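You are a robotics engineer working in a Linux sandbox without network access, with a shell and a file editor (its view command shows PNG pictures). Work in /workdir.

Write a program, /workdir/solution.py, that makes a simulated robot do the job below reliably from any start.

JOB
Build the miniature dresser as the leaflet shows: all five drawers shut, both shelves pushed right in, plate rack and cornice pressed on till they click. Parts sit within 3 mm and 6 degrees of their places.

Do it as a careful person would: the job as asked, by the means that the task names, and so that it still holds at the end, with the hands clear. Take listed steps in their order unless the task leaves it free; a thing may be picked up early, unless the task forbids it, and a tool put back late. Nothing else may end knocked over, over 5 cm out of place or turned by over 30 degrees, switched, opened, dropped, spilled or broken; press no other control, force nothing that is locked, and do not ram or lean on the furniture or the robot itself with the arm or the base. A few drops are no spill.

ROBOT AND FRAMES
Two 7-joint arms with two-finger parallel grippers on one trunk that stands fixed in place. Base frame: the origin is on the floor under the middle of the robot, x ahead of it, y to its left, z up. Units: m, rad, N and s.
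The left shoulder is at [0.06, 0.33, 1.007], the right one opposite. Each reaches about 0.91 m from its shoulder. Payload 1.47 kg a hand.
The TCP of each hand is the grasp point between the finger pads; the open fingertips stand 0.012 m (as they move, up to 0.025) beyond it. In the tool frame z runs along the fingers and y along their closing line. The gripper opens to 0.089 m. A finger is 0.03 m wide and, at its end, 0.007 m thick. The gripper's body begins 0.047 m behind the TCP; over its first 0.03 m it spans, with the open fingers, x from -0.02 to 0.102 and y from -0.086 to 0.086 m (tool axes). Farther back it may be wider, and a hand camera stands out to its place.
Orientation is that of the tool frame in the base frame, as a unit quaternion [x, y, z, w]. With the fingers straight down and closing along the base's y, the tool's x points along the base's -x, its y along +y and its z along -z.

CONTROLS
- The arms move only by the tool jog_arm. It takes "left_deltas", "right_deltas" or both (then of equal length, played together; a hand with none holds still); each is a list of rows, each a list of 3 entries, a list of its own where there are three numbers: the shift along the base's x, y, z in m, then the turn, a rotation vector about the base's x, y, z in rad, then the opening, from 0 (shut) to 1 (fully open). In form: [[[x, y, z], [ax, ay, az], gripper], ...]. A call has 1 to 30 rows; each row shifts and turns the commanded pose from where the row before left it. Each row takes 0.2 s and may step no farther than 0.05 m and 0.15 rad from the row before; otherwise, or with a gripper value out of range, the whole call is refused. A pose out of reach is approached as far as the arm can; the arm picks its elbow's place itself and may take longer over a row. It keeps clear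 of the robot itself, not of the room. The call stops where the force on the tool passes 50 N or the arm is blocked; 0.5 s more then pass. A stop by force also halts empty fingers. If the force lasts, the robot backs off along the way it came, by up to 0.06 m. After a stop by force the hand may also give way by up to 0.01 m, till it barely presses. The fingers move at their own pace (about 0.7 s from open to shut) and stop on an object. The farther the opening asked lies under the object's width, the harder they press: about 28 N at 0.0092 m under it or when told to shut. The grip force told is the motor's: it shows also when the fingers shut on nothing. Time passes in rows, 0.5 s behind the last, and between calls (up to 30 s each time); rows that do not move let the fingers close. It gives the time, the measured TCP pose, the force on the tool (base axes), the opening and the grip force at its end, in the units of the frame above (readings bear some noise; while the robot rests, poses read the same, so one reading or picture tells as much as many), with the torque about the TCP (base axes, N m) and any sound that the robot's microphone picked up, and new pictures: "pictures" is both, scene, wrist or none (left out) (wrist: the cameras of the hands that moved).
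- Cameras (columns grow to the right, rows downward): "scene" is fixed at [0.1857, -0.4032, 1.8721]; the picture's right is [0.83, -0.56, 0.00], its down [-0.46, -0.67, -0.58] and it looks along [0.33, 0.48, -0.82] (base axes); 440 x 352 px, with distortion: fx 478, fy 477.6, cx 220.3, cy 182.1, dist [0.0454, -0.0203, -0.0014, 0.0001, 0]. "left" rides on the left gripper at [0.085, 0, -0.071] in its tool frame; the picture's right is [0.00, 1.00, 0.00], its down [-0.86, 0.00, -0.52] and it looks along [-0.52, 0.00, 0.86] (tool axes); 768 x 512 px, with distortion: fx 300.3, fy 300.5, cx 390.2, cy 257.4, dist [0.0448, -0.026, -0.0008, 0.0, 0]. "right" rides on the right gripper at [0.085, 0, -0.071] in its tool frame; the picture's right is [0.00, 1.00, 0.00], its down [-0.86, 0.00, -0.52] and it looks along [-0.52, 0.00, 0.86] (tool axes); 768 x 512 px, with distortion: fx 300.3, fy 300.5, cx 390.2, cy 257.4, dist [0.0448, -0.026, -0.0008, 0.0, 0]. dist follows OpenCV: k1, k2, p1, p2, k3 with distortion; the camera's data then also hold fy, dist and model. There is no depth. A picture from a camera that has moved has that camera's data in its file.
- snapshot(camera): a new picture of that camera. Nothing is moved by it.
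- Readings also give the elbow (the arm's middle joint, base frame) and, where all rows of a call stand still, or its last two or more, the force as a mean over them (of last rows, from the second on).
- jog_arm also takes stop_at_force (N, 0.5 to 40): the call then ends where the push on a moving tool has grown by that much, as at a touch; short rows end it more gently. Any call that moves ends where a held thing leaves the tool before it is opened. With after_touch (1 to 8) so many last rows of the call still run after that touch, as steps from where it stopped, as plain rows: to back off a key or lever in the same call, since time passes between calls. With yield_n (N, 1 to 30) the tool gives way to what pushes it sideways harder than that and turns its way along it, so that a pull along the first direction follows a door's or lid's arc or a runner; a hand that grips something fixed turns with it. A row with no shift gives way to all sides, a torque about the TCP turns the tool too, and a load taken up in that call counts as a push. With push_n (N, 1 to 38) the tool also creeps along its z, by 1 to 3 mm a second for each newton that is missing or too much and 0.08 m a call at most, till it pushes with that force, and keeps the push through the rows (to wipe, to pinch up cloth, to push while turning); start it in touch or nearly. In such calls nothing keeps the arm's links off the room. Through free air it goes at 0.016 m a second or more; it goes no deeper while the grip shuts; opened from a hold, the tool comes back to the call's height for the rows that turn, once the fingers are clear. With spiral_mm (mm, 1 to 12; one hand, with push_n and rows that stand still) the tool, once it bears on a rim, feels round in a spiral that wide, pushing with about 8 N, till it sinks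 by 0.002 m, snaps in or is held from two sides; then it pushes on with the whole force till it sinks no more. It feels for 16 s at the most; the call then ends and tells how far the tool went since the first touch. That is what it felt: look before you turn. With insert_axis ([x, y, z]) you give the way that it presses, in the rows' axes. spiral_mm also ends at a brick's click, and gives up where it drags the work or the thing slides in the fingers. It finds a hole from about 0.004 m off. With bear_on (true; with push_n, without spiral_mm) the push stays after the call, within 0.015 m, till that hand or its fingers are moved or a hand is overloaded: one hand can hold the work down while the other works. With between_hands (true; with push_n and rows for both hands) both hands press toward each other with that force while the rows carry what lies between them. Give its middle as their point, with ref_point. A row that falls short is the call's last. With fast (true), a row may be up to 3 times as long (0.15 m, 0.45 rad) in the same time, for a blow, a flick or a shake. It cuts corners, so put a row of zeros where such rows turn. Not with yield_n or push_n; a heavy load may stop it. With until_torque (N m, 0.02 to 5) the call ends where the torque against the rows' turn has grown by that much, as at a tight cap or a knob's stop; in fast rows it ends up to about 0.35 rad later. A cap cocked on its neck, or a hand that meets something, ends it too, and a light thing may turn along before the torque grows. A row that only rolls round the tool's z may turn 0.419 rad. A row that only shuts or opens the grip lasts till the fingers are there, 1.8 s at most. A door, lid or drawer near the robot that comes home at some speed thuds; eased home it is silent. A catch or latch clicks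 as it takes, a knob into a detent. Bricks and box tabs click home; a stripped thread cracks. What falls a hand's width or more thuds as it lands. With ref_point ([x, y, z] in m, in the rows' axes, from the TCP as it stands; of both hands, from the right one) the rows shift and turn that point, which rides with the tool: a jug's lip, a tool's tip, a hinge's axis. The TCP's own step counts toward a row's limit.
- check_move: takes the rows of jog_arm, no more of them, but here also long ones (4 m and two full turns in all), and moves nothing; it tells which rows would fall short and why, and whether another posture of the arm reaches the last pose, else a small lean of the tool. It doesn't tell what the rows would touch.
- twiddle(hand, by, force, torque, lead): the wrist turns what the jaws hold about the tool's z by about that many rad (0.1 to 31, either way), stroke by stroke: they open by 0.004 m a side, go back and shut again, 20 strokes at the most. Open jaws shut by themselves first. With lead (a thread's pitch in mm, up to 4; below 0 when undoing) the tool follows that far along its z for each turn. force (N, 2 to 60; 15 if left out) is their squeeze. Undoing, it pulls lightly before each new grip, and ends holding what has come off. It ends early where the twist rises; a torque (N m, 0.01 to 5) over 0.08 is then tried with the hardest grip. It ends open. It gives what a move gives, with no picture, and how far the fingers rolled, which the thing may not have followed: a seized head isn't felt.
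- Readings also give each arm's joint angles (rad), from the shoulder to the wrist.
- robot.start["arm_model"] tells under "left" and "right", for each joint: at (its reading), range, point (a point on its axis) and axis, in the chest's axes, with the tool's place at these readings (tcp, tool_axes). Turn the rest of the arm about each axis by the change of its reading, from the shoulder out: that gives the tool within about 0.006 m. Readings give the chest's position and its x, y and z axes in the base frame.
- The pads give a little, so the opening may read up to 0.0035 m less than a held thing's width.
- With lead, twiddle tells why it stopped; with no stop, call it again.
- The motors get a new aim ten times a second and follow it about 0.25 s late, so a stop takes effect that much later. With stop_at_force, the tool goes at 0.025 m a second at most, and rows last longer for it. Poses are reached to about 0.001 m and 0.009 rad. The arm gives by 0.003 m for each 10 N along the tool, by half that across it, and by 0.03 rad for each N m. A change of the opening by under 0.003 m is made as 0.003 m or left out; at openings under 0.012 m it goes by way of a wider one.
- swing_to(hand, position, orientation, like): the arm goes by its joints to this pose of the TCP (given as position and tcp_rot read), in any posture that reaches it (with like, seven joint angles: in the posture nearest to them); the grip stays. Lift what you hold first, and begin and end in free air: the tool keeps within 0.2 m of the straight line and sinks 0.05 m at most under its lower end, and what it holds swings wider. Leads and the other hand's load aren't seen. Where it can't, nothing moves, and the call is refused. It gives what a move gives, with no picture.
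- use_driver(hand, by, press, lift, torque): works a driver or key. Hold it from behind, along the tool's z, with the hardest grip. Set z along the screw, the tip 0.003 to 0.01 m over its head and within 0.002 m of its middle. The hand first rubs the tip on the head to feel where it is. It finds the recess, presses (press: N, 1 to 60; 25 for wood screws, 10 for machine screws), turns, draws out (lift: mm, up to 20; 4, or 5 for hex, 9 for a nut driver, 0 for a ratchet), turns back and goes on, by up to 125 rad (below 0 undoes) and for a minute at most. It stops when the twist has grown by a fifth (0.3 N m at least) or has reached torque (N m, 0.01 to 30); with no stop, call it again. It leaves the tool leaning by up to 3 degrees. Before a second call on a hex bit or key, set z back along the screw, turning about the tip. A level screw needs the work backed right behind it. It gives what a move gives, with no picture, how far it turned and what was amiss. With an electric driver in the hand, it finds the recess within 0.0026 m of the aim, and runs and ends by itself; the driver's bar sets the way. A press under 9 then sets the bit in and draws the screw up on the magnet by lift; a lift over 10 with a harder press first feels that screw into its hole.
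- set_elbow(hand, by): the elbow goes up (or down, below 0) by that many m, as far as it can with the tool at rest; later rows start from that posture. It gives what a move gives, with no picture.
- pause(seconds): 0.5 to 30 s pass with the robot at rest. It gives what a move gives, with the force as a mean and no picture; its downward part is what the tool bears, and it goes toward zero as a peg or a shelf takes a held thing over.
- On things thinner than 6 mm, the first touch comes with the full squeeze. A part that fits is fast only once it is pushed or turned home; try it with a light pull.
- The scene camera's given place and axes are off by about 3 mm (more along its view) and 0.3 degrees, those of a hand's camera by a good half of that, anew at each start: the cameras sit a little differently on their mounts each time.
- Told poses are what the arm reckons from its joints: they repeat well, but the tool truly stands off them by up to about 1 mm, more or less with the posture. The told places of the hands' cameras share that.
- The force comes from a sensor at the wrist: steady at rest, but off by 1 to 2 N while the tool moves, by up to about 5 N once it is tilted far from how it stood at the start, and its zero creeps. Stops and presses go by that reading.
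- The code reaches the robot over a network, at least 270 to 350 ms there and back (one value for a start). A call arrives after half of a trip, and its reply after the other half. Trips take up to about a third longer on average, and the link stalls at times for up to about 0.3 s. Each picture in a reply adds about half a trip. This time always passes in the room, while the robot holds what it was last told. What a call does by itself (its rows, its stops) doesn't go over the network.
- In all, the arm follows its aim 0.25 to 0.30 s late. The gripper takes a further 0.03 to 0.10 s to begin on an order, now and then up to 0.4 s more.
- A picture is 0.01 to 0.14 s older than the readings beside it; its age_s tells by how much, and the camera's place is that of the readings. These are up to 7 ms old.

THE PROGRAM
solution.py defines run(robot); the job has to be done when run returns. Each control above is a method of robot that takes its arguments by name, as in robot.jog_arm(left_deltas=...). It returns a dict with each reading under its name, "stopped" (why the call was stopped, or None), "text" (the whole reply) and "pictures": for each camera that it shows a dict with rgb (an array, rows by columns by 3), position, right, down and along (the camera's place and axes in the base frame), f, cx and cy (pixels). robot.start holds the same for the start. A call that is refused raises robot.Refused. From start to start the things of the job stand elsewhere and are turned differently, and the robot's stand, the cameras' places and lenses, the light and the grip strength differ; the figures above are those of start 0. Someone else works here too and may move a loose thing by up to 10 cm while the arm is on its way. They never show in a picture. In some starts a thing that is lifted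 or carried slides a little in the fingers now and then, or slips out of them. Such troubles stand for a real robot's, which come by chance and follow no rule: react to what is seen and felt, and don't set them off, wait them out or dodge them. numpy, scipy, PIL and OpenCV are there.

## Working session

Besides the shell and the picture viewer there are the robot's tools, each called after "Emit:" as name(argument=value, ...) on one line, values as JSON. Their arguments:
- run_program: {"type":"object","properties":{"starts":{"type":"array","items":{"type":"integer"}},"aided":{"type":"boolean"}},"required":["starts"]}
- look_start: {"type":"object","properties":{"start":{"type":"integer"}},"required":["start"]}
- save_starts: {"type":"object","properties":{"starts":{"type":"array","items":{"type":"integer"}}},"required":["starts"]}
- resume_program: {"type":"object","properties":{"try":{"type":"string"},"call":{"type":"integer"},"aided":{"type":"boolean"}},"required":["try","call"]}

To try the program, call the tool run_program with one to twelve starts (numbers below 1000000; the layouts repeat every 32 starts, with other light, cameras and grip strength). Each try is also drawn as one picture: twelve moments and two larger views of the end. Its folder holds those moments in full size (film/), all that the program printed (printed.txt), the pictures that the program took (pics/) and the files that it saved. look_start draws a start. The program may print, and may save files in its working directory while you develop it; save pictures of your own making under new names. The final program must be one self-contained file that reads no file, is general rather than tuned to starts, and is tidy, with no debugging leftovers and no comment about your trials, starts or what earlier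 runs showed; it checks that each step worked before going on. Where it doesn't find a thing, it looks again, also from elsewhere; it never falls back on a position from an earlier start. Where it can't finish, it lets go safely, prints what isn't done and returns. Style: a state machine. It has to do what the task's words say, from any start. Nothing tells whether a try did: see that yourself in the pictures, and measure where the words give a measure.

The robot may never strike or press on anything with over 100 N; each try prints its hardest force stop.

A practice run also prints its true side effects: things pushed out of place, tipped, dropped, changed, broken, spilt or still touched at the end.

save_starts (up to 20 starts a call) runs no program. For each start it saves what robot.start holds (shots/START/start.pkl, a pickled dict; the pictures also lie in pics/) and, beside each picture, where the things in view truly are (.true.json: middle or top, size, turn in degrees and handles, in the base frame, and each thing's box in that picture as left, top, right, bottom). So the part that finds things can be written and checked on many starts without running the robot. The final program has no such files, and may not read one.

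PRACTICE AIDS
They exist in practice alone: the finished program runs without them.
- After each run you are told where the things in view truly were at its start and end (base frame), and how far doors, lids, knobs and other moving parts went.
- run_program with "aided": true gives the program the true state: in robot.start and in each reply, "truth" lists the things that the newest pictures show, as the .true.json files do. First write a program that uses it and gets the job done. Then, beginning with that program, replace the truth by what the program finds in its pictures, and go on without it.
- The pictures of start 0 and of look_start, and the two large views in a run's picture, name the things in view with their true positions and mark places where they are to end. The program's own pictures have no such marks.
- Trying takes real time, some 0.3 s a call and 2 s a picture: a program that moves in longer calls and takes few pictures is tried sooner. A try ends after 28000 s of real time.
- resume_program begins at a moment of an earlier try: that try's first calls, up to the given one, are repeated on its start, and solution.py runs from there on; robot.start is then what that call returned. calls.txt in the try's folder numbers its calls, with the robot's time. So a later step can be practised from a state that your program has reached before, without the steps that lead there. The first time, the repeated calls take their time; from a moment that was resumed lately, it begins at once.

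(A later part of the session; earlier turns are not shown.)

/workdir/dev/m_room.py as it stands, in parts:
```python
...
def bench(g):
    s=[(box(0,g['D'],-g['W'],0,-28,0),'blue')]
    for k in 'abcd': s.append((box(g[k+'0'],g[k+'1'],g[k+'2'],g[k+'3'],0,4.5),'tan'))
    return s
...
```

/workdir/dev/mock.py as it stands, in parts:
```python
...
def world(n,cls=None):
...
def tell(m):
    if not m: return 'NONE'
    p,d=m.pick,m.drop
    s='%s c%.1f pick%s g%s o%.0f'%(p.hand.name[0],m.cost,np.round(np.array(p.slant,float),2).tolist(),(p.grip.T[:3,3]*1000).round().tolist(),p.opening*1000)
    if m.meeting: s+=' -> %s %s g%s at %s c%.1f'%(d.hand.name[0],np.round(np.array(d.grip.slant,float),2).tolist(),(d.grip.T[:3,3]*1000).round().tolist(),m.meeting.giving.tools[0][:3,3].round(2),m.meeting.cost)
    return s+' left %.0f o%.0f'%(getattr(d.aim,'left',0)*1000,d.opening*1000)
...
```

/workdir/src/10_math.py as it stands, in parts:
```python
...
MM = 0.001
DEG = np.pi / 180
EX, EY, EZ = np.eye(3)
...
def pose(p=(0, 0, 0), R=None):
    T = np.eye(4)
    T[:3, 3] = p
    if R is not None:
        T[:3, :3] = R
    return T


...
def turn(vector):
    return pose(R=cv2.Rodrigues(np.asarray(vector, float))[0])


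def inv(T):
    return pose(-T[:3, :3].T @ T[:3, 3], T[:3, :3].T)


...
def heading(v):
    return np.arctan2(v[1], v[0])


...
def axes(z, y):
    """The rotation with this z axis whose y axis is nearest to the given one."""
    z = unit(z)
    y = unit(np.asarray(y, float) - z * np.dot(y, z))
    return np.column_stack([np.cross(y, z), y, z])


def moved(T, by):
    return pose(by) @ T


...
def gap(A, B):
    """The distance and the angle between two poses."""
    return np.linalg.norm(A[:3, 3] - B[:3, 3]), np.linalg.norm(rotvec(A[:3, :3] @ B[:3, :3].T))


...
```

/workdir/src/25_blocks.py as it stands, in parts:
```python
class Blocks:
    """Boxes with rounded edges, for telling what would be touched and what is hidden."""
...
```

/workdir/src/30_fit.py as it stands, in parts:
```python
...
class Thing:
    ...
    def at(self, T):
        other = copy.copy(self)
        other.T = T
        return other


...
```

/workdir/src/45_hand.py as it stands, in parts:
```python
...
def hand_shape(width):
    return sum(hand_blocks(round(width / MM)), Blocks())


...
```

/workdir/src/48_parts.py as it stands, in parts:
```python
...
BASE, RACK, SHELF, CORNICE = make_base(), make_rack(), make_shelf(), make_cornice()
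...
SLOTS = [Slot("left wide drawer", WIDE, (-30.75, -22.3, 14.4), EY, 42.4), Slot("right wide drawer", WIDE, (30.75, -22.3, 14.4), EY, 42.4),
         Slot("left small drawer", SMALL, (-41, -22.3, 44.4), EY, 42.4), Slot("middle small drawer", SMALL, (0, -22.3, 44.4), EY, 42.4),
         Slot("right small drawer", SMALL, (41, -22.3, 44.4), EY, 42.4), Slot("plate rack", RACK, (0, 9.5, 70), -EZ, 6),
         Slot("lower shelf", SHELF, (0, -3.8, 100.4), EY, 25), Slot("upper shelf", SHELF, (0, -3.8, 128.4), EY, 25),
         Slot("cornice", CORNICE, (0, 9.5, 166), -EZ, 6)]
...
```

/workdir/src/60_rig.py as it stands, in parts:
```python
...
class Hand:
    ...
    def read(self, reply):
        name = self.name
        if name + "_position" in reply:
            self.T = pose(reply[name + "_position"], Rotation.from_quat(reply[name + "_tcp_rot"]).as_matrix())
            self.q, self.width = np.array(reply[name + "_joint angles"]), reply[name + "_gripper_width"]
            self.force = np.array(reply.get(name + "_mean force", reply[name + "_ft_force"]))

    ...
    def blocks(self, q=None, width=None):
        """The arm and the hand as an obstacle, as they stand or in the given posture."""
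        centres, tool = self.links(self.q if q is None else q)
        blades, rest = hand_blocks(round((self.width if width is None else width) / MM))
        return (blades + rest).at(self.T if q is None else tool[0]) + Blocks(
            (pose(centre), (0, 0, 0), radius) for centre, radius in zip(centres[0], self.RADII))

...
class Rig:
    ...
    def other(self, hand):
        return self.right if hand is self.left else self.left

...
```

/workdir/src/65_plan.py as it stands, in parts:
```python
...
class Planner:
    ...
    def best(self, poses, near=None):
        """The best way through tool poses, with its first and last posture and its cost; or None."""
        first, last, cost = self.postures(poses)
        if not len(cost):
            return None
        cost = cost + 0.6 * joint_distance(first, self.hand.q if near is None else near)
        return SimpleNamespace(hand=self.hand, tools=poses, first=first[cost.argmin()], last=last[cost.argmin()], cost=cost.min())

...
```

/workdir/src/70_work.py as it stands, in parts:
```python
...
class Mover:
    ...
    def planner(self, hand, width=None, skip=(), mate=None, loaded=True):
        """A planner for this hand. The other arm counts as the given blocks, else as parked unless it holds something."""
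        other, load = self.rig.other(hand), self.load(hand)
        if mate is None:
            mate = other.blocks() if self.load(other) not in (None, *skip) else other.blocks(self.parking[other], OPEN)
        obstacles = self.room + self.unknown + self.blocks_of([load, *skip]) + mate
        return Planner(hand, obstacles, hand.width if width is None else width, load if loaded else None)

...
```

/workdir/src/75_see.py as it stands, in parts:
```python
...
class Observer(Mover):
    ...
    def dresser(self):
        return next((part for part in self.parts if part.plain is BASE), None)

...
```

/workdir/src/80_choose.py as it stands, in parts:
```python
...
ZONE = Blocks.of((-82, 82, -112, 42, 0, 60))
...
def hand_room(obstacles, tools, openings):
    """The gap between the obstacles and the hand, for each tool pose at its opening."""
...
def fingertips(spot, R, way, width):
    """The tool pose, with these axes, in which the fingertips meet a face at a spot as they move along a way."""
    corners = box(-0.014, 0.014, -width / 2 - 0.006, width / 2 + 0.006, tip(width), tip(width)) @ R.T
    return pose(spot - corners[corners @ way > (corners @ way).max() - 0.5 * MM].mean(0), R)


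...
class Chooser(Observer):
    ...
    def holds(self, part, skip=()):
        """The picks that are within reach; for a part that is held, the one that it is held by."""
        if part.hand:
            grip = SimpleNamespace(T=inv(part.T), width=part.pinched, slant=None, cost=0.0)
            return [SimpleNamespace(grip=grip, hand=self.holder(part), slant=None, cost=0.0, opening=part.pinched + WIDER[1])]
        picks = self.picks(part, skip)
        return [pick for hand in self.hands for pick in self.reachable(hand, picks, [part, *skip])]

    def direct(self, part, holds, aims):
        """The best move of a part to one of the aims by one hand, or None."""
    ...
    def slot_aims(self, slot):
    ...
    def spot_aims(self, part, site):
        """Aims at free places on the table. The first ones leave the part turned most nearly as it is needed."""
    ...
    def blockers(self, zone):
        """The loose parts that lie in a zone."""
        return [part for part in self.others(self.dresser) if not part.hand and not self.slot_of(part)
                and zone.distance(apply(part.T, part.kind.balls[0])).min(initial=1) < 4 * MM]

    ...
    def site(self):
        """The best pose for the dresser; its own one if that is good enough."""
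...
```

```bash
cd /workdir; cat src/75_see.py src/30_fit.py; cat dev/trace.py dev/core.py
```

```text
# ---------------------------------------------------------------- looking

SEEN, SURE = 0.72, 0.95
DECIDED = 120
# Where a survey looks, on the table from its front left corner, and with which heading in degrees.
SURVEY = [(0.16, -0.13, 25), (0.12, -0.27, -45), (0.14, -0.4, 30), (0.13, -0.57, -45),
          (0.13, -0.5, 55), (0.3, -0.64, 10), (0.14, -0.74, 20)]
WORK_AREA = np.array([(0, -0.98, 0), (0.5, 0, 0)])


def sights(azimuth, slope, distance, leeway=40):
    """Ways to look at something, costing more the further they are from the given one (degrees and m)."""
    return [((azimuth + aside) * DEG, (slope + steeper) * DEG, distance * longer, abs(aside) / 30 + abs(steeper) / 15 + 4 * (longer - 1))
            for aside in range(-leeway, leeway + 1, 20) for steeper in (-10, 0, 10, 20) for longer in (1, 1.15, 1.35)]


def lays(kind):
    """How a part may lie, in stages from the usual to the odd; each with a rating that makes the stage needless."""
    def tilted(rest, angle, azimuth):
        T = turn(level(azimuth * DEG) * angle * DEG) @ rest
        return moved(T, -EZ * apply(T, kind.corners)[:, 2].min())

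    def raised(rests, *heights):
        return [moved(rest, EZ * (TABLE_TOP + height * MM)) for rest in rests for height in heights]
    yield np.inf, raised(kind.rests[:1], *{SHELF: (0, 13), RACK: (0, 6)}.get(kind, (0,)))
    yield SURE, raised(kind.rests[1:], 0, 4)
    yield SEEN + 0.06, raised(kind.rests[:1], 4, 9, 13, 20, 26, 70) + raised(kind.rests[1:], 9, 13, 70)
    for angle in (20, 10, 30):
        yield SEEN + 0.06, raised([tilted(rest, angle, azimuth) for rest in kind.rests for azimuth in range(0, 360, 45)], 2)


class Observer(Mover):
    """Finds the table and the parts, and keeps track of them."""

    def __init__(self, robot):
        super().__init__(robot)
        self.filled, self.ghosts = [], []

    @property
    def dresser(self):
        return next((part for part in self.parts if part.plain is BASE), None)

    def assembled(self, slots):
        return functools.reduce(lambda kind, slot: kind.joined(slot.kind, slot.seat), slots, BASE)

    def set_filled(self, slots):
        """Takes the parts of these slots as belonging to the base from now on."""
        self.filled, self.dresser.kind = list(slots), self.assembled(slots)
        self.dresser.shape = self.dresser.kind.shape

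    def missing(self, kind):
        return KIT[kind] - sum(part.plain is kind for part in self.parts) - sum(slot.kind is kind for slot in self.filled)

    def others(self, part):
        return [other for other in self.parts if other is not part]

    def snap(self, hand):
        view = self.rig.snap(hand)
        found = table_tint(view, self.bench.T)
        hand.tints += [] if found is None else [found]
        view.table = np.median(hand.tints or [(-0.3, 0.06)], 0)
        return view

    def look(self, points, ways, skip=()):
        """A picture of the points by the best placed empty hand, or None if none gets there."""
        found = [self.vantage(hand, np.array(points), ways, skip) for hand in self.hands if not self.load(hand)]
        if not any(found):
            return None
        way = min(filter(None, found), key=lambda way: way.cost)
        self.travel(way.hand, way)
        if way.hand.asked < OPEN:
            self.rig.grip(way.hand, OPEN)
        return self.snap(way.hand)

    def find_table(self, pictures):
        """Finds the table in one picture of each camera. Tells whether it did."""
        if not all([self.rig.calibrate(hand, pictures[hand.name]) for hand in self.hands]):
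            return False
        views = [self.rig.view_of(pictures[hand.name], hand) for hand in self.hands] + [self.rig.view_of(pictures["scene"])]
        relief = Relief(views, (0.55, -0.3), (0.95, 0.1), 0.72, 4 * MM)
        score, T = relief.candidates(BENCH.shape, moved(BENCH.rests[0], EZ * (TABLE_TOP - 0.028)), np.arange(-6, 7) * 0.5 * DEG, 1)[0]
        bench = Thing(BENCH.shape, T)
        refine([bench], views, [spread((5, 5, 1), (0, 0, 0.4))], wobble=2 * MM, reaches=(5, 4, 3, 2))
        if score > 0.4:
            self.furnish(bench.T, bench.T @ LEAFLET_NEAR)
        return score > 0.4

    def survey(self, aside):
        """Looks over the whole work area, with all headings turned aside by so many degrees."""
        self.unknown = Blocks.of((0, 450, -950, 0, 0, 115 if self.missing(RACK) else 72)).at(self.bench.T)
        self.unknown += LEAFLET.blocks.at(self.leaflet.T, 0.03)
        try:
            views = [self.look(apply(self.bench.T, [(x, y, 0.01)]), sights(azimuth + aside, 60, 0.29)) for x, y, azimuth in SURVEY]
        finally:
            self.unknown = Blocks()
        views = list(filter(None, views))
        if len(views) < 3:
            raise Trouble("the table can't be looked over")
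        refine([self.bench], views, [spread((5, 5, 0.5), (0, 0, 0.4))], self.parts, wobble=1 * MM, reaches=(8, 5, 3, 2))
        search(self.leaflet, views, spread((45, 35, 0), (0, 0, 7)), self.parts, 6000)
        refine([self.leaflet], views, [spread((5, 5, 0), (0, 0, 1))], self.parts, wobble=1 * MM)
        self.furnish(self.bench.T, self.leaflet.T)
        for view in views:
            self.notice(view)
        self.find(views, *apply(self.bench.T, WORK_AREA))

    def look_around(self, spot):
        """Looks for missing parts near where one was last."""
        spot = np.append(spot[:2], TABLE_TOP)
        self.unknown = Blocks([(pose(spot), (0.17, 0.17, 0.06), 0.0)])
        try:
            views = list(filter(None, [self.look([spot], sights(azimuth, 60, 0.27)) for azimuth in (40, -40)]))
        finally:
            self.unknown = Blocks()
        if views:
            self.find(views, spot - 0.17, spot + 0.17, 3)

    def nearest(self, part, views, count=4):
        points = apply(part.T, part.shape.corners())
        merits = [view.shows(points).mean() ** 2 / np.linalg.norm(view.camera[:3, 3] - points.mean(0)) for view in views]
        return [views[i] for i in np.argsort(merits)[::-1][:count] if merits[i] > 0]

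    def clashes(self, part, others):
        """Whether a part would lie in another, in a fixture, off the table or where a closer look found nothing."""
        inside = apply(part.T, part.kind.balls[0])
        taken = sum((other.kind.bulk.at(self.where(other)) for other in others), self.fixtures)
        return ((taken.distance(inside).min(1) < -0.5 * MM).mean() > 0.2 or not self.over_table(inside.mean(0), 0)
                or any(kind is part.plain and near(T, part.T, 4, 6) for kind, T in self.ghosts))

    def find(self, views, low, high, stages=None):
        """Adds the missing parts that the views show between two corners."""
        relief, judged = Relief(views, low, high, 0.09), {kind: [] for kind in KIT}
        kinds = {kind: self.assembled(self.filled) if kind is BASE else kind for kind in KIT}
        for stage in list(zip(*(lays(kind) for kind in kinds.values())))[:stages]:
            for plain, (enough, rests) in zip(KIT, stage):
                best = self.best_apart(judged)
                own = [score for score, part in best if part.plain is plain]
                if len(own) < self.missing(plain) or min(own, default=np.inf) < enough:
                    sure = [part for score, part in best if score > SURE or part.shape.half[0] > kinds[plain].shape.half[0]]
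                    judged[plain] += self.judge(relief, plain, kinds[plain], rests, self.parts + sure)
        found = [part for _, part in self.best_apart(judged)]
        self.parts += found
        for part in found:
            close = self.nearest(part, views)
            self.weigh_facing(part, close)
            refine([part], close, [lying(part, 1, 1)], self.others(part), wobble=0.7 * MM)
            self.settle(part)
        self.gone.clear()

    def judge(self, relief, plain, kind, rests, known):
        """Fits the likeliest places of a kind of part, and rates each."""
        yaws = np.arange(0, 360, 3 if kind.shape.half[0] > 0.04 else 6) * DEG
        places = sorted((item for rest in rests for item in relief.candidates(kind.shape, rest, yaws, 8)), key=lambda item: -item[0])
        parts = (Part(kind, T) for score, T in places if score > 0.35)
        judged = []
        for part in itertools.islice((part for part in parts if not self.clashes(part, known)), self.missing(plain) + 4):
            part.plain, close = plain, self.nearest(part, relief.views)
            if close:
                search(part, close, lying(part, 3, (5, 5, 3)), known, 600)
                pair = [part, part.at(part.T @ part.twin)]
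                for one in pair:
                    refine([one], close, [lying(one, (3, 3, 2), (2, 2, 3))], known, wobble=0.7 * MM)
                judged.append(max(((rating(one, close, known), one) for one in pair), key=lambda item: item[0]))
        return judged

    def best_apart(self, judged):
        """The best rated of the judged parts that can all be there together."""
        chosen = []
        for score, part in sorted(itertools.chain(*judged.values()), key=lambda item: -item[0]):
            wanted = sum(other.plain is part.plain for _, other in chosen) < self.missing(part.plain)
            if score > SEEN and wanted and not self.clashes(part, self.parts + [other for _, other in chosen]):
                chosen.append((score, part))
        return chosen

    def settle(self, part):
        """Levels a part that lies nearly as it would on the bare table, or squares a held one with the pads. Tells whether it did."""
        if part.hand:
            closing = part.T[:3, np.abs(part.T[1, :3]).argmax()]
            square = turn(np.cross(closing * np.sign(closing[1]), EY)) @ part.T
            fits = near(square, part.T, 5, 2.5)
        else:
            rest = max(part.kind.rests, key=lambda rest: rest[2, :3] @ part.T[2, :3])
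            square = upright(*apply(part.T, part.shape.centre)[:2], self.bench.T[2, 3], heading((part.T @ inv(rest))[:, 0])) @ rest
            fits = np.abs(apply(square, part.kind.corners) - apply(part.T, part.kind.corners))[:, 2].max() < 2.5 * MM
        part.T = square if fits else part.T
        return fits

    def leeway(self, part, mm, degrees):
        """The spreads of a part that may have slid and turned so far on the table or between the pads."""
        if not self.settle(part):
            return spread(mm, degrees)
        return lying(part, (mm, 0.7, mm), (0.15, degrees, 0.15)) if part.hand else lying(part, (mm, mm, 0.7), (0.1, 0.1, degrees))

    def weigh_facing(self, part, views):
        """Counts the views' votes on which way round a part is. Tells whether it had to be turned."""
        if part.facing < 3 * DECIDED:
            part.facing += sum(facing_votes(part, part.twin, view, self.others(part)) for view in views)
        wrong = part.facing < 0
        if wrong:
            part.T, part.facing = part.T @ part.twin, -part.facing
        return wrong

    def track(self, part, view):
        """Fits a known part to a view, searching ever wider. Tells whether it is there."""
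        others, best = self.others(part), (SEEN - 0.05, None)
        for reach in (self.leeway(part, 3, 3), self.leeway(part, 12, 12), spread(6, 8)):
            trial = part.at(part.T)
            search(trial, [view], reach, others, 1200 if reach.max() < 4 * DEG else 4000)
            refine([trial], [view], [reach / 1.5], others)
            score = rating(trial, [view], others)
            best = (score, trial.T) if score > best[0] + 0.04 else best
            if best[0] > SURE:
                break
        if best[1] is not None:
            part.T = best[1]
        return best[1] is not None

    def notice(self, view, skip=()):
        """Forgets the lying parts that a view should show and doesn't."""
        for part in [part for part in self.parts if not part.hand and part not in skip]:
            votes = colour_votes(part, view, self.parts)
            if len(votes) > 300 and view.shows(apply(part.T, part.shape.corners())).mean() > 0.7 and votes.mean() < -0.45:
                self.lose(part)


# ---------------------------------------------------------------- fitting shapes to pictures

class View:
    """A picture with its camera, and with the hands as they stood when it was taken."""

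    def __init__(self, picture, camera, tools=None, screens=Blocks()):
        self.image = cv2.GaussianBlur(np.asarray(picture["rgb"], np.float32), (0, 0), 0.6)
        self.focus = np.array([picture["f"], picture.get("fy", picture["f"])])
        self.centre = np.array([picture["cx"], picture["cy"]])
        self.dist = picture.get("dist", np.zeros(5))
        self.camera, self.tools, self.screens, self.table = camera, tools, screens, None
        steps = np.linalg.norm(self.image[::4, 1:] - self.image[::4, :-1], axis=2)
        self.grain = max(1.0, float(np.median(steps)))

    def pixels(self, q):
        """Where points in the camera's frame fall in the picture."""
        depth = np.maximum(q[..., 2], 1e-6)
        x, y = q[..., 0] / depth, q[..., 1] / depth
        k1, k2, p1, p2, k3 = self.dist
        r2 = x * x + y * y
        near = np.minimum(r2, 2.2)
        swell = 1 + near * (k1 + near * (k2 + near * k3))
        return np.stack([x * swell + 2 * p1 * x * y + p2 * (near + 2 * x * x),
                         y * swell + p1 * (near + 2 * y * y) + 2 * p2 * x * y], -1) * self.focus + self.centre

    def inside(self, q, border=4):
        uv = self.pixels(q)
        size = np.array(self.image.shape[1::-1])
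        return ((q[..., 2] > 0.02) & (np.hypot(q[..., 0], q[..., 1]) < 1.4 * q[..., 2])
                & (uv > border).all(-1) & (uv < size - 1 - border).all(-1))

    def shows(self, points, things=()):
        """Which points of the room are in the picture, and hidden by no hand and no given thing."""
        seen = self.inside(apply(inv(self.camera), points))
        for thing in things:
            if seen.any():
                back = inv(thing.pose_in(self))
                seen[seen] = ~thing.shape.hides(apply(back, self.camera[:3, 3]), apply(back, points[seen]))
        seen[seen] = ~self.screens.hides(self.camera[:3, 3], points[seen])
        return seen

    def sample(self, uv):
        uv = np.atleast_3d(uv).astype(np.float32) if uv.ndim == 3 else uv[None].astype(np.float32)
        return cv2.remap(self.image, uv[..., 0], uv[..., 1], cv2.INTER_CUBIC, borderMode=cv2.BORDER_REPLICATE)

    def colours(self, points):
        if not len(points):
            return np.zeros((0, 3))
        return np.maximum(self.sample(self.pixels(apply(inv(self.camera), points)))[0], 1)


class Thing:
    """A shape and its pose: in the room, or in the tool's frame while a hand holds it."""

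    def __init__(self, shape, T):
        self.shape, self.T, self.hand = shape, T, None

    def pose_in(self, view):
        return view.tools[self.hand] @ self.T if self.hand else self.T

    def at(self, T):
        other = copy.copy(self)
        other.T = T
< truncated lines 291-308 >
....ceil(len(self.points) / limit))))
        self.points, self.dirs, self.weight = self.points[some], self.dirs[some], self.weight[some]
        self.place(view.camera)

    def place(self, camera):
        """Projects the points; also how each moves across its edge as the thing or the camera moves."""
        M = inv(camera) @ self.thing.pose_in(self.view)
        q = apply(M, self.points)
        self.uv = self.view.pixels(q)
        slopes = np.stack([self.view.pixels(q + 1e-5 * e) - self.uv for e in np.eye(3)], 2) / 1e-5
        along = np.einsum("nij,nj->ni", slopes, self.dirs @ M[:3, :3].T)
        self.stretch = np.linalg.norm(along, axis=1) + 1e-9
        self.tangent = along / self.stretch[:, None]
        self.normal = self.tangent[:, ::-1] * (-1, 1)
        across = np.einsum("ni,nij->nj", self.normal, slopes)
        own = across @ M[:3, :3]
        self.by_thing = np.hstack([own, np.cross(self.points, own)])
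        self.by_camera = -np.hstack([across, np.cross(q, across)])

    def edges(self, reach):
        """Looks across each edge, every half pixel: the offsets, and each step's place and strength."""
        offsets = np.arange(-reach - 1, reach + 1.1, 0.5)
        line = self.uv[:, None] + self.normal[:, None] * offsets[:, None]
        profile = sum(self.view.sample(line + self.tangent[:, None] * s) for s in (-2, -0.7, 0.7, 2)) / 4
        slope = np.linalg.norm(profile[:, 2:] - profile[:, :-2], axis=2)
        before, here, after = slope[:, :-2], slope[:, 1:-1], slope[:, 2:]
        strength = np.where((here > before) & (here >= after), here ** 2 / (here ** 2 + (1.8 * self.view.grain) ** 2), 0)
        strength *= here > 0.35 * cv2.dilate(slope, np.ones((1, 11)))[:, 1:-1]
        fine = 0.25 * (before - after) / np.minimum(before - 2 * here + after, -1e-6)
        return offsets[2:-2], offsets[2:-2] + np.clip(fine, -0.25, 0.25), strength

    def match(self, reach):
        """For each point the offset of the likeliest edge, and its strength."""
        _, places, strength = self.edges(reach)
        best = (strength * np.exp(-0.5 * (places / (0.6 * reach)) ** 2)).argmax(1)
        rows = np.arange(len(best))
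        return places[rows, best], strength[rows, best]


def traces_of(thing, views, others=(), limit=700):
    traces = [Trace(thing, view, [o for o in others if o is not thing], limit) for view in views]
    return [trace for trace in traces if len(trace.points) >= 6]


def support(thing, views, others=(), slack=0.9):
    """The share of a thing's edges that the pictures show where they should be."""
    total = found = 0.0
    for trace in traces_of(thing, views, others, 400):
        places, strength = trace.match(2)
        found += (trace.weight * strength * np.exp(-0.5 * (places / slack) ** 2)).sum()
        total += trace.weight.sum()
    return found / (total + 4)


def search(thing, views, spread, others=(), count=1200):
    """Moves a thing, within the six spreads (own axes), to where most of its edges show."""
    traces = traces_of(thing, views, others, max(120, 500 // len(views)))
    if not traces:
        return
    rates = np.vstack([trace.by_thing for trace in traces]) * spread
    weight = np.concatenate([trace.weight for trace in traces])
    scale = max(1.0, np.sqrt((rates ** 2).sum(1).mean()))
    reach = int(min(45, np.percentile(np.abs(rates).sum(1), 90) + 3))
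    peaks = np.vstack([trace.edges(reach)[2] for trace in traces]).astype(np.float32)
    random = np.random.default_rng(0)
    steps = random.uniform(-1, 1, (count, 6))
    steps[0] = 0
    for blur in (0.16 * scale, 0.09 * scale, 0.04 * scale, 0.0):
        blur = max(blur, 0.8)
        table = peaks.copy()
        for k in range(1, min(int(5 * blur) + 1, peaks.shape[1])):
            fade = np.float32(np.exp(-0.5 * (k / 2 / blur) ** 2))
            table[:, k:] = np.maximum(table[:, k:], fade * peaks[:, :-k])
            table[:, :-k] = np.maximum(table[:, :-k], fade * peaks[:, k:])
        table = (table - table.mean(1, keepdims=True)) * weight[:, None]
        cells = np.clip(np.rint(2 * (steps @ rates.T + reach)).astype(int), 0, table.shape[1] - 1)
        scores = table[np.arange(len(table)), cells].sum(1)
        best = steps[np.argsort(-scores)[:count // 30]]
        steps = np.clip(np.vstack([best, np.repeat(best, 20, 0) + random.normal(0, blur / scale, (20 * len(best), 6))]), -1.2, 1.2)
    thing.T = nudge(thing.T, best[0] * spread)


def refine(things, views, spreads, others=(), priors=None, wobble=None, reaches=(3, 2, 1.5, 1.5)):
    """Fits the things together. Each is drawn toward its prior pose as its six spreads allow.

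    With wobble, each camera may be off by that much (m). Returns each thing's remaining doubt.
    """
    priors = priors or [thing.T.copy() for thing in things]
    everything = [*things, *(other for other in others if other not in things)]
    n = len(things)
    stiffness = 1 / np.concatenate([*spreads, *[np.repeat([wobble or 1e-7, 2.5 * (wobble or 1e-7)], 3)] * len(views)]) ** 2
    slips = np.zeros((len(views), 6))
    for i, reach in enumerate(reaches):
        if i in (0, 2):
            traces = [(k, trace) for k, thing in enumerate(things) for trace in traces_of(thing, views, everything)]
        H = np.diag(stiffness)
        g = stiffness * np.concatenate([*(offset(thing.T, prior) for thing, prior in zip(things, priors)), -slips.ravel()])
        rows = []
        for k, trace in traces:
            v = views.index(trace.view)
            trace.place(nudge(trace.view.camera, slips[v]))
            places, strength = trace.match(reach)
            weight = trace.weight * strength
            J = np.zeros((len(places), len(g)))
            J[:, 6 * k:6 * k + 6], J[:, 6 * (n + v):6 * (n + v) + 6] = trace.by_thing, trace.by_camera
            rows.append((J, places, weight * min(1, 60 / (weight.sum() + 1e-9)) / 0.35 ** 2))
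        step, normal = np.zeros(len(g)), H
        if rows:
            J, places, weight = (np.concatenate(part) for part in zip(*rows))
            for _ in range(4):
                robust = weight / (1 + ((places - J @ step) / (reach / 3)) ** 2)
                normal = H + J.T @ (J * robust[:, None])
                step = np.linalg.solve(normal, g + J.T @ (robust * places))
        for k, thing in enumerate(things):
            thing.T = nudge(thing.T, step[6 * k:6 * k + 6])
        slips += step[6 * n:].reshape(-1, 6)
    return np.sqrt(np.diag(np.linalg.inv(normal)))[:6 * n].reshape(n, 6)


def spread(mm, degrees):
    """Six spreads from shifts in mm and turns in degrees, each one number or three."""
    return np.concatenate([np.ones(3) * mm * MM, np.ones(3) * degrees * DEG]) + 1e-7


def lying(thing, mm, degrees):
    """A thing's six spreads, from shifts and turns that are given in the room's axes."""
    shares = np.abs(thing.T[:3, :3].T)
    return spread(shares @ np.broadcast_to(mm, 3), shares @ np.broadcast_to(degrees, 3))


import pickle,time,traceback,base64,os
np.set_printoptions(precision=2,suppress=True,linewidth=200)
_T0=time.process_time(); _N=[0]; _W=[None]; _log=open('log.txt','w')
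def log(*a): print(*a,file=_log,flush=True)
def _p(T): return '(%.3f %.3f %.3f y%.0f t%.0f)'%(*T[:3,3],heading(T[:,0])/DEG,np.arccos(np.clip(T[2,2],-1,1))/DEG)
def _d(A,B): o=offset(A,B); return '[%.1f %.1f %.1f|%.1f %.1f %.1f]'%(*(o[:3]/MM),*(o[3:]/DEG))
def _wrap(cls,name,after=None,before=None):
    f=getattr(cls,name)
    def g(self,*a,**k):
        b=before(self,*a,**k) if before else None
        r=f(self,*a,**k)
        if after: after(self,r,b,*a,**k)
        return r
    setattr(cls,name,g)
_calls=[0]
def _call(self,r,b,control,**k):
    _calls[0]+=1; t=self.reply['text']
    extra={x:v for x,v in self.reply.items() if 'sound' in x or 'hear' in x}
    snd=[l for l in t.split('\n') if any(w in l for w in('click','thud','sound','hear','crack'))]
    if r or snd or extra: log('    call',_calls[0],control,'STOP' if r else '',(r or '')[:0 if 'as much as was asked' in (r or '') else 200],snd,extra,[(h.force.round(1).tolist(),round(h.width/MM,1)) for h in self.hands])
_wrap(Rig,'call',_call)
_init=View.__init__
def _i(self,picture,*a,**k): _init(self,picture,*a,**k); self.picture=picture
View.__init__=_i
_last=[None]
def _flush():
    if _last[0]:
        n,v=_last[0]; w=_W[0]
        pic={k:x for k,x in v.picture.items() if k!='rgb'}; pic['jpg']=cv2.imencode('.png',np.asarray(v.picture['rgb']))[1]
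        pickle.dump(dict(pic=pic,camera=v.camera,tools=v.tools,screens=v.screens.rows,table=v.table,state=_state(w)),open(f'v{n:03d}.pkl','wb')); _last[0]=None
def _state(w): return dict(parts=[(p.plain.name,p.T,p.hand,p.pinched,p.facing,p.twin) for p in w.parts],filled=[SLOTS.index(s) for s in w.filled],bench=w.bench.T,leaflet=w.leaflet.T,
    mounts=[h.mount for h in w.hands],tints=[h.tints for h in w.hands],asked=[h.asked for h in w.hands],q=[h.q for h in w.hands],T=[h.T for h in w.hands],width=[h.width for h in w.hands],
    parking=[w.parking[h] for h in w.hands],clicked=[SLOTS.index(s) for s in w.clicked],gone=w.gone,model=_W[1],calls=_calls[0])
def _snap(self,r,b,hand): _N[0]+=1; _last[0]=(_N[0],r); r.n=_N[0]
_wrap(Observer,'snap',_snap,lambda s,h:_flush())
_wrap(Observer,'track',lambda s,r,b,part,view:log('    track v%d'%view.n,part.kind.name,part.hand or '',r,_d(b,part.T),'r%.2f'%rating(part,[view],s.others(part))),lambda s,part,*a:part.T)
_wrap(Observer,'weigh_facing',lambda s,r,b,part,views:(b<3*DECIDED) and log('    facing',part.kind.name,round(b),'->',round(part.facing),'TURNED' if r else ''),lambda s,part,*a:part.facing)
_wrap(Observer,'find',lambda s,r,b,*a:log('    found',[(p.kind.name,_p(p.T@pose(p.shape.centre)),round(p.facing)) for p in s.parts if p not in b]),lambda s,*a:list(s.parts))
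_wrap(Mover,'lose',None,lambda s,p:log('    LOSE',p.kind.name,_p(s.where(p)),'v',_N[0]))
def _mis(s,part,slot): return _d(s.dresser.T@slot.seat,s.where(part))+' left %.1f aside %.1f ang %.1f'%tuple(np.array(s.misfit(part,slot))/(MM,MM,DEG))
_wrap(Handler,'measure',lambda s,r,b,part,hands:log('    measure v%d'%_N[0],len(hands),_mis(s,part,s.slot),'dresser',_d(b,s.dresser.T)),lambda s,*a:s.dresser.T)
_wrap(Handler,'gauge',lambda s,r,b,part,slot,view:log('    gauge v%d'%view.n,slot.name,r,_mis(s,part,slot),'r%.2f'%rating(part,[view],s.others(part))))
def _tell(m):
    if not m: return 'NONE'
    p,d=m.pick,m.drop; f=lambda s:'-' if s is None else ','.join('%g'%round(x,2) for x in s)
    s='%s c%.1f pick %s g%s o%.0f'%(p.hand.name[0],m.cost,f(p.slant),(p.grip.T[:3,3]*1000).round(),p.opening*1000)
    if m.meeting: s+=' -> %s %s g%s at %s'%(d.hand.name[0],f(d.grip.slant),(d.grip.T[:3,3]*1000).round(),m.meeting.giving.tools[0][:3,3])
    return s+(' slot left %.0f'%(d.aim.left*1000) if d.aim.slot else ' table '+_p(d.aim.poses[-1]))+' o%.0f'%(d.opening*1000)
_wrap(Builder,'move_for',lambda s,r,b,part,site:log('    move',part.kind.name,_tell(r)))
_wrap(Chooser,'best_touch',lambda s,r,b,*a:log('    tips',r and (r.hand.name,round(float(r.cost),1),(inv(s.dresser.T)@r.tools[-1])[:3,2:].T*[[1],[1000]]) and '%s c%.1f %s %s'%(r.hand.name,r.cost,(inv(s.dresser.T)@r.tools[-1])[:3,2],(inv(s.dresser.T)@r.tools[-1])[:3,3]/MM)))
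_wrap(Handler,'hold_down',lambda s,r,b,hand,*a:log('    held',r,hand.force))
_wrap(Handler,'close',lambda s,r,b,hand,lo,hi,name:log('    closed %.1f (%.1f..%.1f)'%(hand.width/MM,lo/MM,hi/MM),hand.force))
_wrap(Mover,'touch',lambda s,r,b,hand,T,force,*a:log('    touch',force,r,'moved %.1f short %.1f'%(gap(b,hand.T)[0]/MM,gap(T,hand.T)[0]/MM),hand.force),lambda s,hand,*a:hand.T)
_count=collections.Counter()
for _s in State:
    def _b(s,name=_s.name):
        _count[name]+=1
        log('%s %s call %d t=%s cpu %.0f'%(name,s.slot and s.slot.name,_calls[0],s.rig.reply.get('time'),time.process_time()-_T0))
        if s.bench and name in('PLAN','DELIVER','SEAT','CHECK'): pickle.dump(_state(s),open('s%04d.pkl'%_calls[0],'wb'))
        if len(s.filled)>=STOP_AT or sum(_count.values())>MAX_STEPS: raise SystemExit
    if _s is not State.DONE: _wrap(Builder,'on_'+_s.name.lower(),None,_b)
_tinit=Trouble.__init__
def _ti(self,m): _tinit(self,m); log('  TROUBLE',m,'call',_calls[0],'v',_N[0])
Trouble.__init__=_ti
KINDS={k.name:k for k in KIT}
def restore(w,d):
    w.parking=dict(zip(w.hands,d['parking'])); w.furnish(d['bench'],d['leaflet'])
    for h,m,t,a in zip(w.hands,d['mounts'],d['tints'],d['asked']): h.mount,h.tints,h.asked=m,t,a
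    for n,T,hand,pi,fa,tw in d['parts']:
        p=Part(KINDS[n],T); p.hand,p.pinched,p.facing,p.twin=hand,pi,fa,tw; w.parts.append(p)
    w.filled=[SLOTS[i] for i in d['filled']]; w.clicked={SLOTS[i] for i in d['clicked']}; w.gone=d['gone']; _calls[0]=d['calls']
    if w.dresser: w.set_filled(w.filled)
STOP_AT,MAX_STEPS,RESUME,SKIP=99,250,None,0
def run(robot):
    d=RESUME and pickle.loads(base64.b64decode(RESUME))
    if d:
        st=dict(robot.start); st.update(d['model'])
        for n,T,q,wd in zip(('left','right'),d['T'],d['q'],d['width']):
            for k,v in (('position',T[:3,3]),('tcp_rot',Rotation.from_matrix(T[:3,:3]).as_quat()),('joint angles',q),('gripper_width',wd),('ft_force',np.zeros(3))): st.setdefault(n+'_'+k,v)
        robot.start.update(st)
    w=Builder(robot); _W[:]=[w,{k:robot.start[k] for k in('arm_model','chest position')}]
    if d:
        restore(w,d); w.on_orient=lambda:State.PLAN
    try: w.run()
    except SystemExit: pass
    except Exception: traceback.print_exc(file=_log); print(traceback.format_exc()[-700:])
    _flush(); print('filled',len(w.filled),'cpu %.0f'%(time.process_time()-_T0),'calls',_calls[0],'views',_N[0])
import pickle,glob,sys,time,json
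for _f in sorted(glob.glob('/workdir/src/[1-9]*.py')): exec(compile(open(_f).read(),_f,'exec'))
np.set_printoptions(precision=4,suppress=True,linewidth=170)
def cam_of(p): return pose(p['position'],Rotation.from_matrix(np.column_stack([p['right'],p['down'],p['along']])).as_matrix())
def sheet(ims,cols,out='/workdir/dev/v/a.png'):
    ims=list(ims)
    while len(ims)%cols: ims.append(ims[0]*0)
    cv2.imwrite(out,np.vstack([np.hstack(ims[i:i+cols]) for i in range(0,len(ims),cols)])[...,::-1])
def overlay(view,things,size=(760,400),pad=15,gamma=1.0,full=False,others=()):
    U=[Trace(t,view,[o for o in [*things,*others] if o is not t],5000).uv for t in things]
    U=np.vstack(U); H,W=view.image.shape[:2]
    if full or len(U)==0: lo,hi=np.array([0,0]),np.array([W,H])
    else: lo=np.clip(U.min(0)-pad,0,[W-8,H-8]).astype(int); hi=np.clip(U.max(0)+pad,8,[W,H]).astype(int)
    sc=min(size[0]/(hi[0]-lo[0]),size[1]/(hi[1]-lo[1]))
    im=(255*(np.clip(view.image,0,255)/255)**gamma).astype(np.uint8)
    im=cv2.resize(im[lo[1]:hi[1],lo[0]:hi[0]],None,fx=sc,fy=sc,interpolation=cv2.INTER_CUBIC)
    for u in (U-lo+0.5)*sc-0.5: cv2.circle(im,(int(u[0]*16),int(u[1]*16)),13,(255,0,0),-1,cv2.LINE_AA,4)
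    im=np.ascontiguousarray(im[::-1,::-1])
    o=np.zeros((size[1],size[0],3),np.uint8); o[:im.shape[0],:im.shape[1]]=im[:size[1],:size[0]]
    return o
```

View /workdir/start0/pics/000_scene.png

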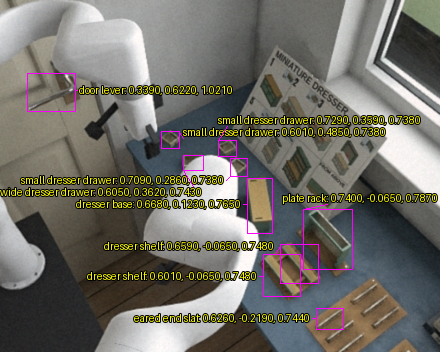

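```bash
cd /workdir; cat > /tmp/b1.py <<'E'
exec(open('/workdir/dev/mock.py').read().split("if __name__")[0])
w=world(0); site=w.site(); print(site[:3,3],heading(site[:,0])/DEG, (inv(site)@w.leaflet.T)[:3,3], heading(w.leaflet.T[:,0])/DEG)
bl=w.blockers(ZONE.at(site))
for p in bl:
    H=w.holds(p); m=next(filter(None,(w.direct(p,H,[a]) for a in w.spot_aims(p,site))),None); p.T=m.drop.aim.poses[-1]
w.dresser.T=site
slot=SLOTS[0]
p=min((p for p in w.parts if p.kind is slot.kind),key=lambda p:gap(p.T,site)[0])
H=w.holds(p); m=w.direct(p,H,w.slot_aims(slot)); d=m.drop; print(tell(m)); print(inv(site)@d.tools[-2])
mate=sum((hand_shape(d.opening).at(T) for T in d.tools),d.hand.blocks(d.way.first)+d.hand.blocks(d.way.last)).at(np.eye(4),2*MM)
hand=w.rig.other(d.hand)
top=0.07
for az in range(0,360,30):
  row=[]
  for sl in (15,30,45,60,70):
    s=''
    for roll in range(0,360,45):
        z=np.array([np.sin(sl*DEG)*np.cos(az*DEG),np.sin(sl*DEG)*np.sin(az*DEG),-np.cos(sl*DEG)])
        R=axes(z,np.cross(z,EZ))@turn(EZ*roll*DEG)[:3,:3]
        T=fingertips(np.array([0.03,0.004,top]),R,-EZ,0.004)
        tools=[site@moved(T,EZ*u) for u in (0.035,0.008,0)]
        pl=w.planner(hand,mate=mate); pl0=w.planner(hand,mate=Blocks())
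        r=hand_room(pl.obstacles,np.array(tools[:2]),np.array([.004,.004])).min()
        r0=hand_room(pl0.obstacles,np.array(tools[:2]),np.array([.004,.004])).min()
        a0=pl0.best(tools); a=a0 and pl.best(tools)
        s+= 'R' if r0<1e-3 else 'u' if not a0 else 'h' if r<1e-3 else 'a' if not a else '#'
    row.append(s)
  print(az,row)
E
OMP_NUM_THREADS=1 python3 /tmp/b1.py
```

```text
[0.665 0.14  0.73 ] -75.0 [-0.0308  0.1325  0.    ] -90.0
l c6.4 pick[0.0, 58.0, 4.71, 3.14] g[0.0, -7.0, 25.0] o74 left 21 o68
[[ 0.     -1.     -0.     -0.0307]
 [-1.     -0.     -0.     -0.0505]
 [ 0.      0.     -1.      0.0395]
 [ 0.      0.      0.      1.    ]]
0 ['uuuuuuuu', 'uuuuuuuu', 'uuuuuuuu', 'uuuuuuuu', 'uuRuuuRu']
30 ['uuuuuuuu', 'uuuuuuuu', 'uuuuuuuu', 'uuuuuuuu', 'uuRuuuRu']
60 ['uuuuuuuu', 'hhhhhhhh', 'hhhhhhhh', 'hhhhhhhh', 'hhhhhhhh']
90 ['hhhhhhhh', 'hhhhhhhh', 'hhhhhhhh', 'hhhhhhhh', 'hhhhhhhh']
120 ['hhhhhhhh', 'hhhhhhhh', 'hhhhhhhh', 'hhhhhhhh', 'hhhhhhhh']
150 ['huhhhuhh', 'hhhhhhhh', 'hhhRhhhh', 'hhhRhhhh', 'hhRRRhhh']
180 ['uuuuuuuu', 'uuuuuuuu', 'hhhRRhhh', 'RRRRRRRR', 'RRRRRRRR']
210 ['uuuuuuuu', 'uuuuuuuu', 'uuuuRRuu', 'uuRuRRRu', 'RRRRRRRR']
240 ['uuuuuuuu', 'uuuuuuuu', 'uuuuuuuu', 'RRRRRRRR', 'RRRRRRRR']
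270 ['uuuuuuuu', 'uuuuuuuu', 'uuuuuuuu', 'RRRRRRRR', 'RRRRRRRR']
300 ['uuuuuuuu', 'uuuuuuuu', 'uuuuuuuu', 'uuuuuuuu', 'RRRRRRRR']
330 ['uuuuuuuu', 'uuuuuuuu', 'uuuuuuuu', 'uuuuuuuu', 'uuRuuuRu']
```

```bash
cd /workdir; cat > /tmp/b2.py <<'E'
exec(open('/workdir/dev/mock.py').read().split("if __name__")[0])
for n in range(32):
    w=world(n); b=w.bench.T
    print(n,b[:2,3].round(2),'leaf',w.leaflet.T[:2,3].round(2),'base',w.dresser.T[:2,3].round(2),round(heading(w.dresser.T[:,0])/DEG),'rack',[(p.T@pose(p.shape.centre))[:2,3].round(2) for p in w.parts if p.kind is RACK],'site',w.site()[:2,3].round(2))
E
OMP_NUM_THREADS=1 python3 /tmp/b2.py
```

```text
0 [0.48 0.56] leaf [0.78 0.2 ] base [0.67 0.12] 61 rack [array([ 0.74, -0.06])] site [0.66 0.14]
1 [0.48 0.46] leaf [0.79 0.08] base [ 0.57 -0.05] 175 rack [array([ 0.73, -0.09])] site [0.73 0.2 ]
2 [0.48 0.46] leaf [0.78 0.1 ] base [0.68 0.04] 6 rack [array([ 0.74, -0.16])] site [0.68 0.04]
3 [0.53 0.56] leaf [0.84 0.2 ] base [0.69 0.1 ] 136 rack [array([ 0.79, -0.06])] site [0.64 0.1 ]
4 [0.48 0.46] leaf [0.78 0.08] base [0.59 0.03] 10 rack [array([ 0.75, -0.17])] site [0.6  0.02]
5 [0.48 0.51] leaf [0.75 0.18] base [0.58 0.04] 158 rack [array([ 0.73, -0.17])] site [0.65 0.06]
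6 [0.48 0.51] leaf [0.78 0.15] base [0.62 0.06] -122 rack [array([ 0.73, -0.17])] site [0.64 0.08]
7 [0.53 0.51] leaf [0.84 0.15] base [0.63 0.06] 138 rack [array([ 0.83, -0.18])] site [0.64 0.06]
8 [0.48 0.51] leaf [0.78 0.15] base [0.66 0.06] 133 rack [array([ 0.84, -0.11])] site [0.68 0.08]
9 [0.53 0.46] leaf [0.84 0.1 ] base [0.66 0.03] 22 rack [array([ 0.79, -0.16])] site [0.64 0.02]
10 [0.48 0.51] leaf [0.78 0.15] base [0.57 0.03] -20 rack [array([ 0.89, -0.17])] site [0.59 0.06]
11 [0.48 0.56] leaf [0.78 0.18] base [0.76 0.48] -167 rack [array([ 0.83, -0.07])] site [0.64 0.1 ]
12 [0.48 0.51] leaf [0.78 0.15] base [0.59 0.08] 148 rack [array([ 0.74, -0.12])] site [0.59 0.06]
13 [0.53 0.46] leaf [0.83 0.06] base [ 0.66 -0.01] -72 rack [array([0.78, 0.04])] site [0.62 0.3 ]
14 [0.53 0.56] leaf [0.84 0.2 ] base [0.7  0.12] -172 rack [array([ 0.79, -0.06])] site [0.73 0.14]
15 [0.48 0.51] leaf [0.78 0.15] base [0.68 0.04] -119 rack [array([ 0.73, -0.13])] site [0.71 0.12]
16 [0.48 0.46] leaf [0.78 0.1 ] base [ 0.69 -0.02] 52 rack [array([ 0.74, -0.16])] site [0.59 0.24]
17 [0.53 0.56] leaf [0.84 0.2 ] base [0.7  0.14] 12 rack [array([ 0.83, -0.12])] site [0.64 0.12]
18 [0.48 0.56] leaf [0.78 0.2 ] base [0.68 0.1 ] 6 rack [array([ 0.77, -0.12])] site [0.62 0.1 ]
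19 [0.48 0.46] leaf [0.78 0.1 ] base [0.52 0.02] -83 rack [array([0.7 , 0.03])] site [0.59 0.  ]
20 [0.48 0.51] leaf [0.78 0.15] base [0.67 0.11] 34 rack [array([ 0.74, -0.12])] site [0.65 0.1 ]
21 [0.53 0.61] leaf [0.84 0.25] base [0.6  0.23] -9 rack [array([ 0.8 , -0.08])] site [0.64 0.16]
22 [0.48 0.51] leaf [0.78 0.15] base [0.65 0.04] 11 rack [array([ 0.78, -0.19])] site [0.65 0.1 ]
23 [0.48 0.46] leaf [0.78 0.11] base [ 0.7  -0.01] -93 rack [array([ 0.71, -0.25])] site [0.73 0.12]
24 [0.48 0.51] leaf [0.78 0.15] base [0.63 0.05] 90 rack [array([ 0.75, -0.15])] site [0.62 0.08]
25 [0.48 0.51] leaf [0.78 0.15] base [0.57 0.1 ] -173 rack [array([ 0.76, -0.18])] site [0.6  0.06]
26 [0.48 0.51] leaf [0.78 0.15] base [0.57 0.05] 164 rack [array([ 0.77, -0.14])] site [0.74 0.1 ]
27 [0.53 0.51] leaf [0.84 0.15] base [0.65 0.08] 174 rack [array([ 0.79, -0.12])] site [0.66 0.04]
28 [0.48 0.46] leaf [0.78 0.09] base [ 0.67 -0.  ] -178 rack [array([ 0.81, -0.22])] site [0.71 0.06]
29 [0.48 0.46] leaf [0.78 0.1 ] base [0.61 0.03] -25 rack [array([ 0.75, -0.23])] site [0.66 0.02]
30 [0.48 0.46] leaf [0.79 0.08] base [ 0.63 -0.  ] 61 rack [array([ 0.74, -0.01])] site [0.59 0.04]
31 [0.53 0.46] leaf [0.84 0.08] base [ 0.66 -0.  ] -74 rack [array([ 0.86, -0.23])] site [ 0.66 -0.  ]
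```

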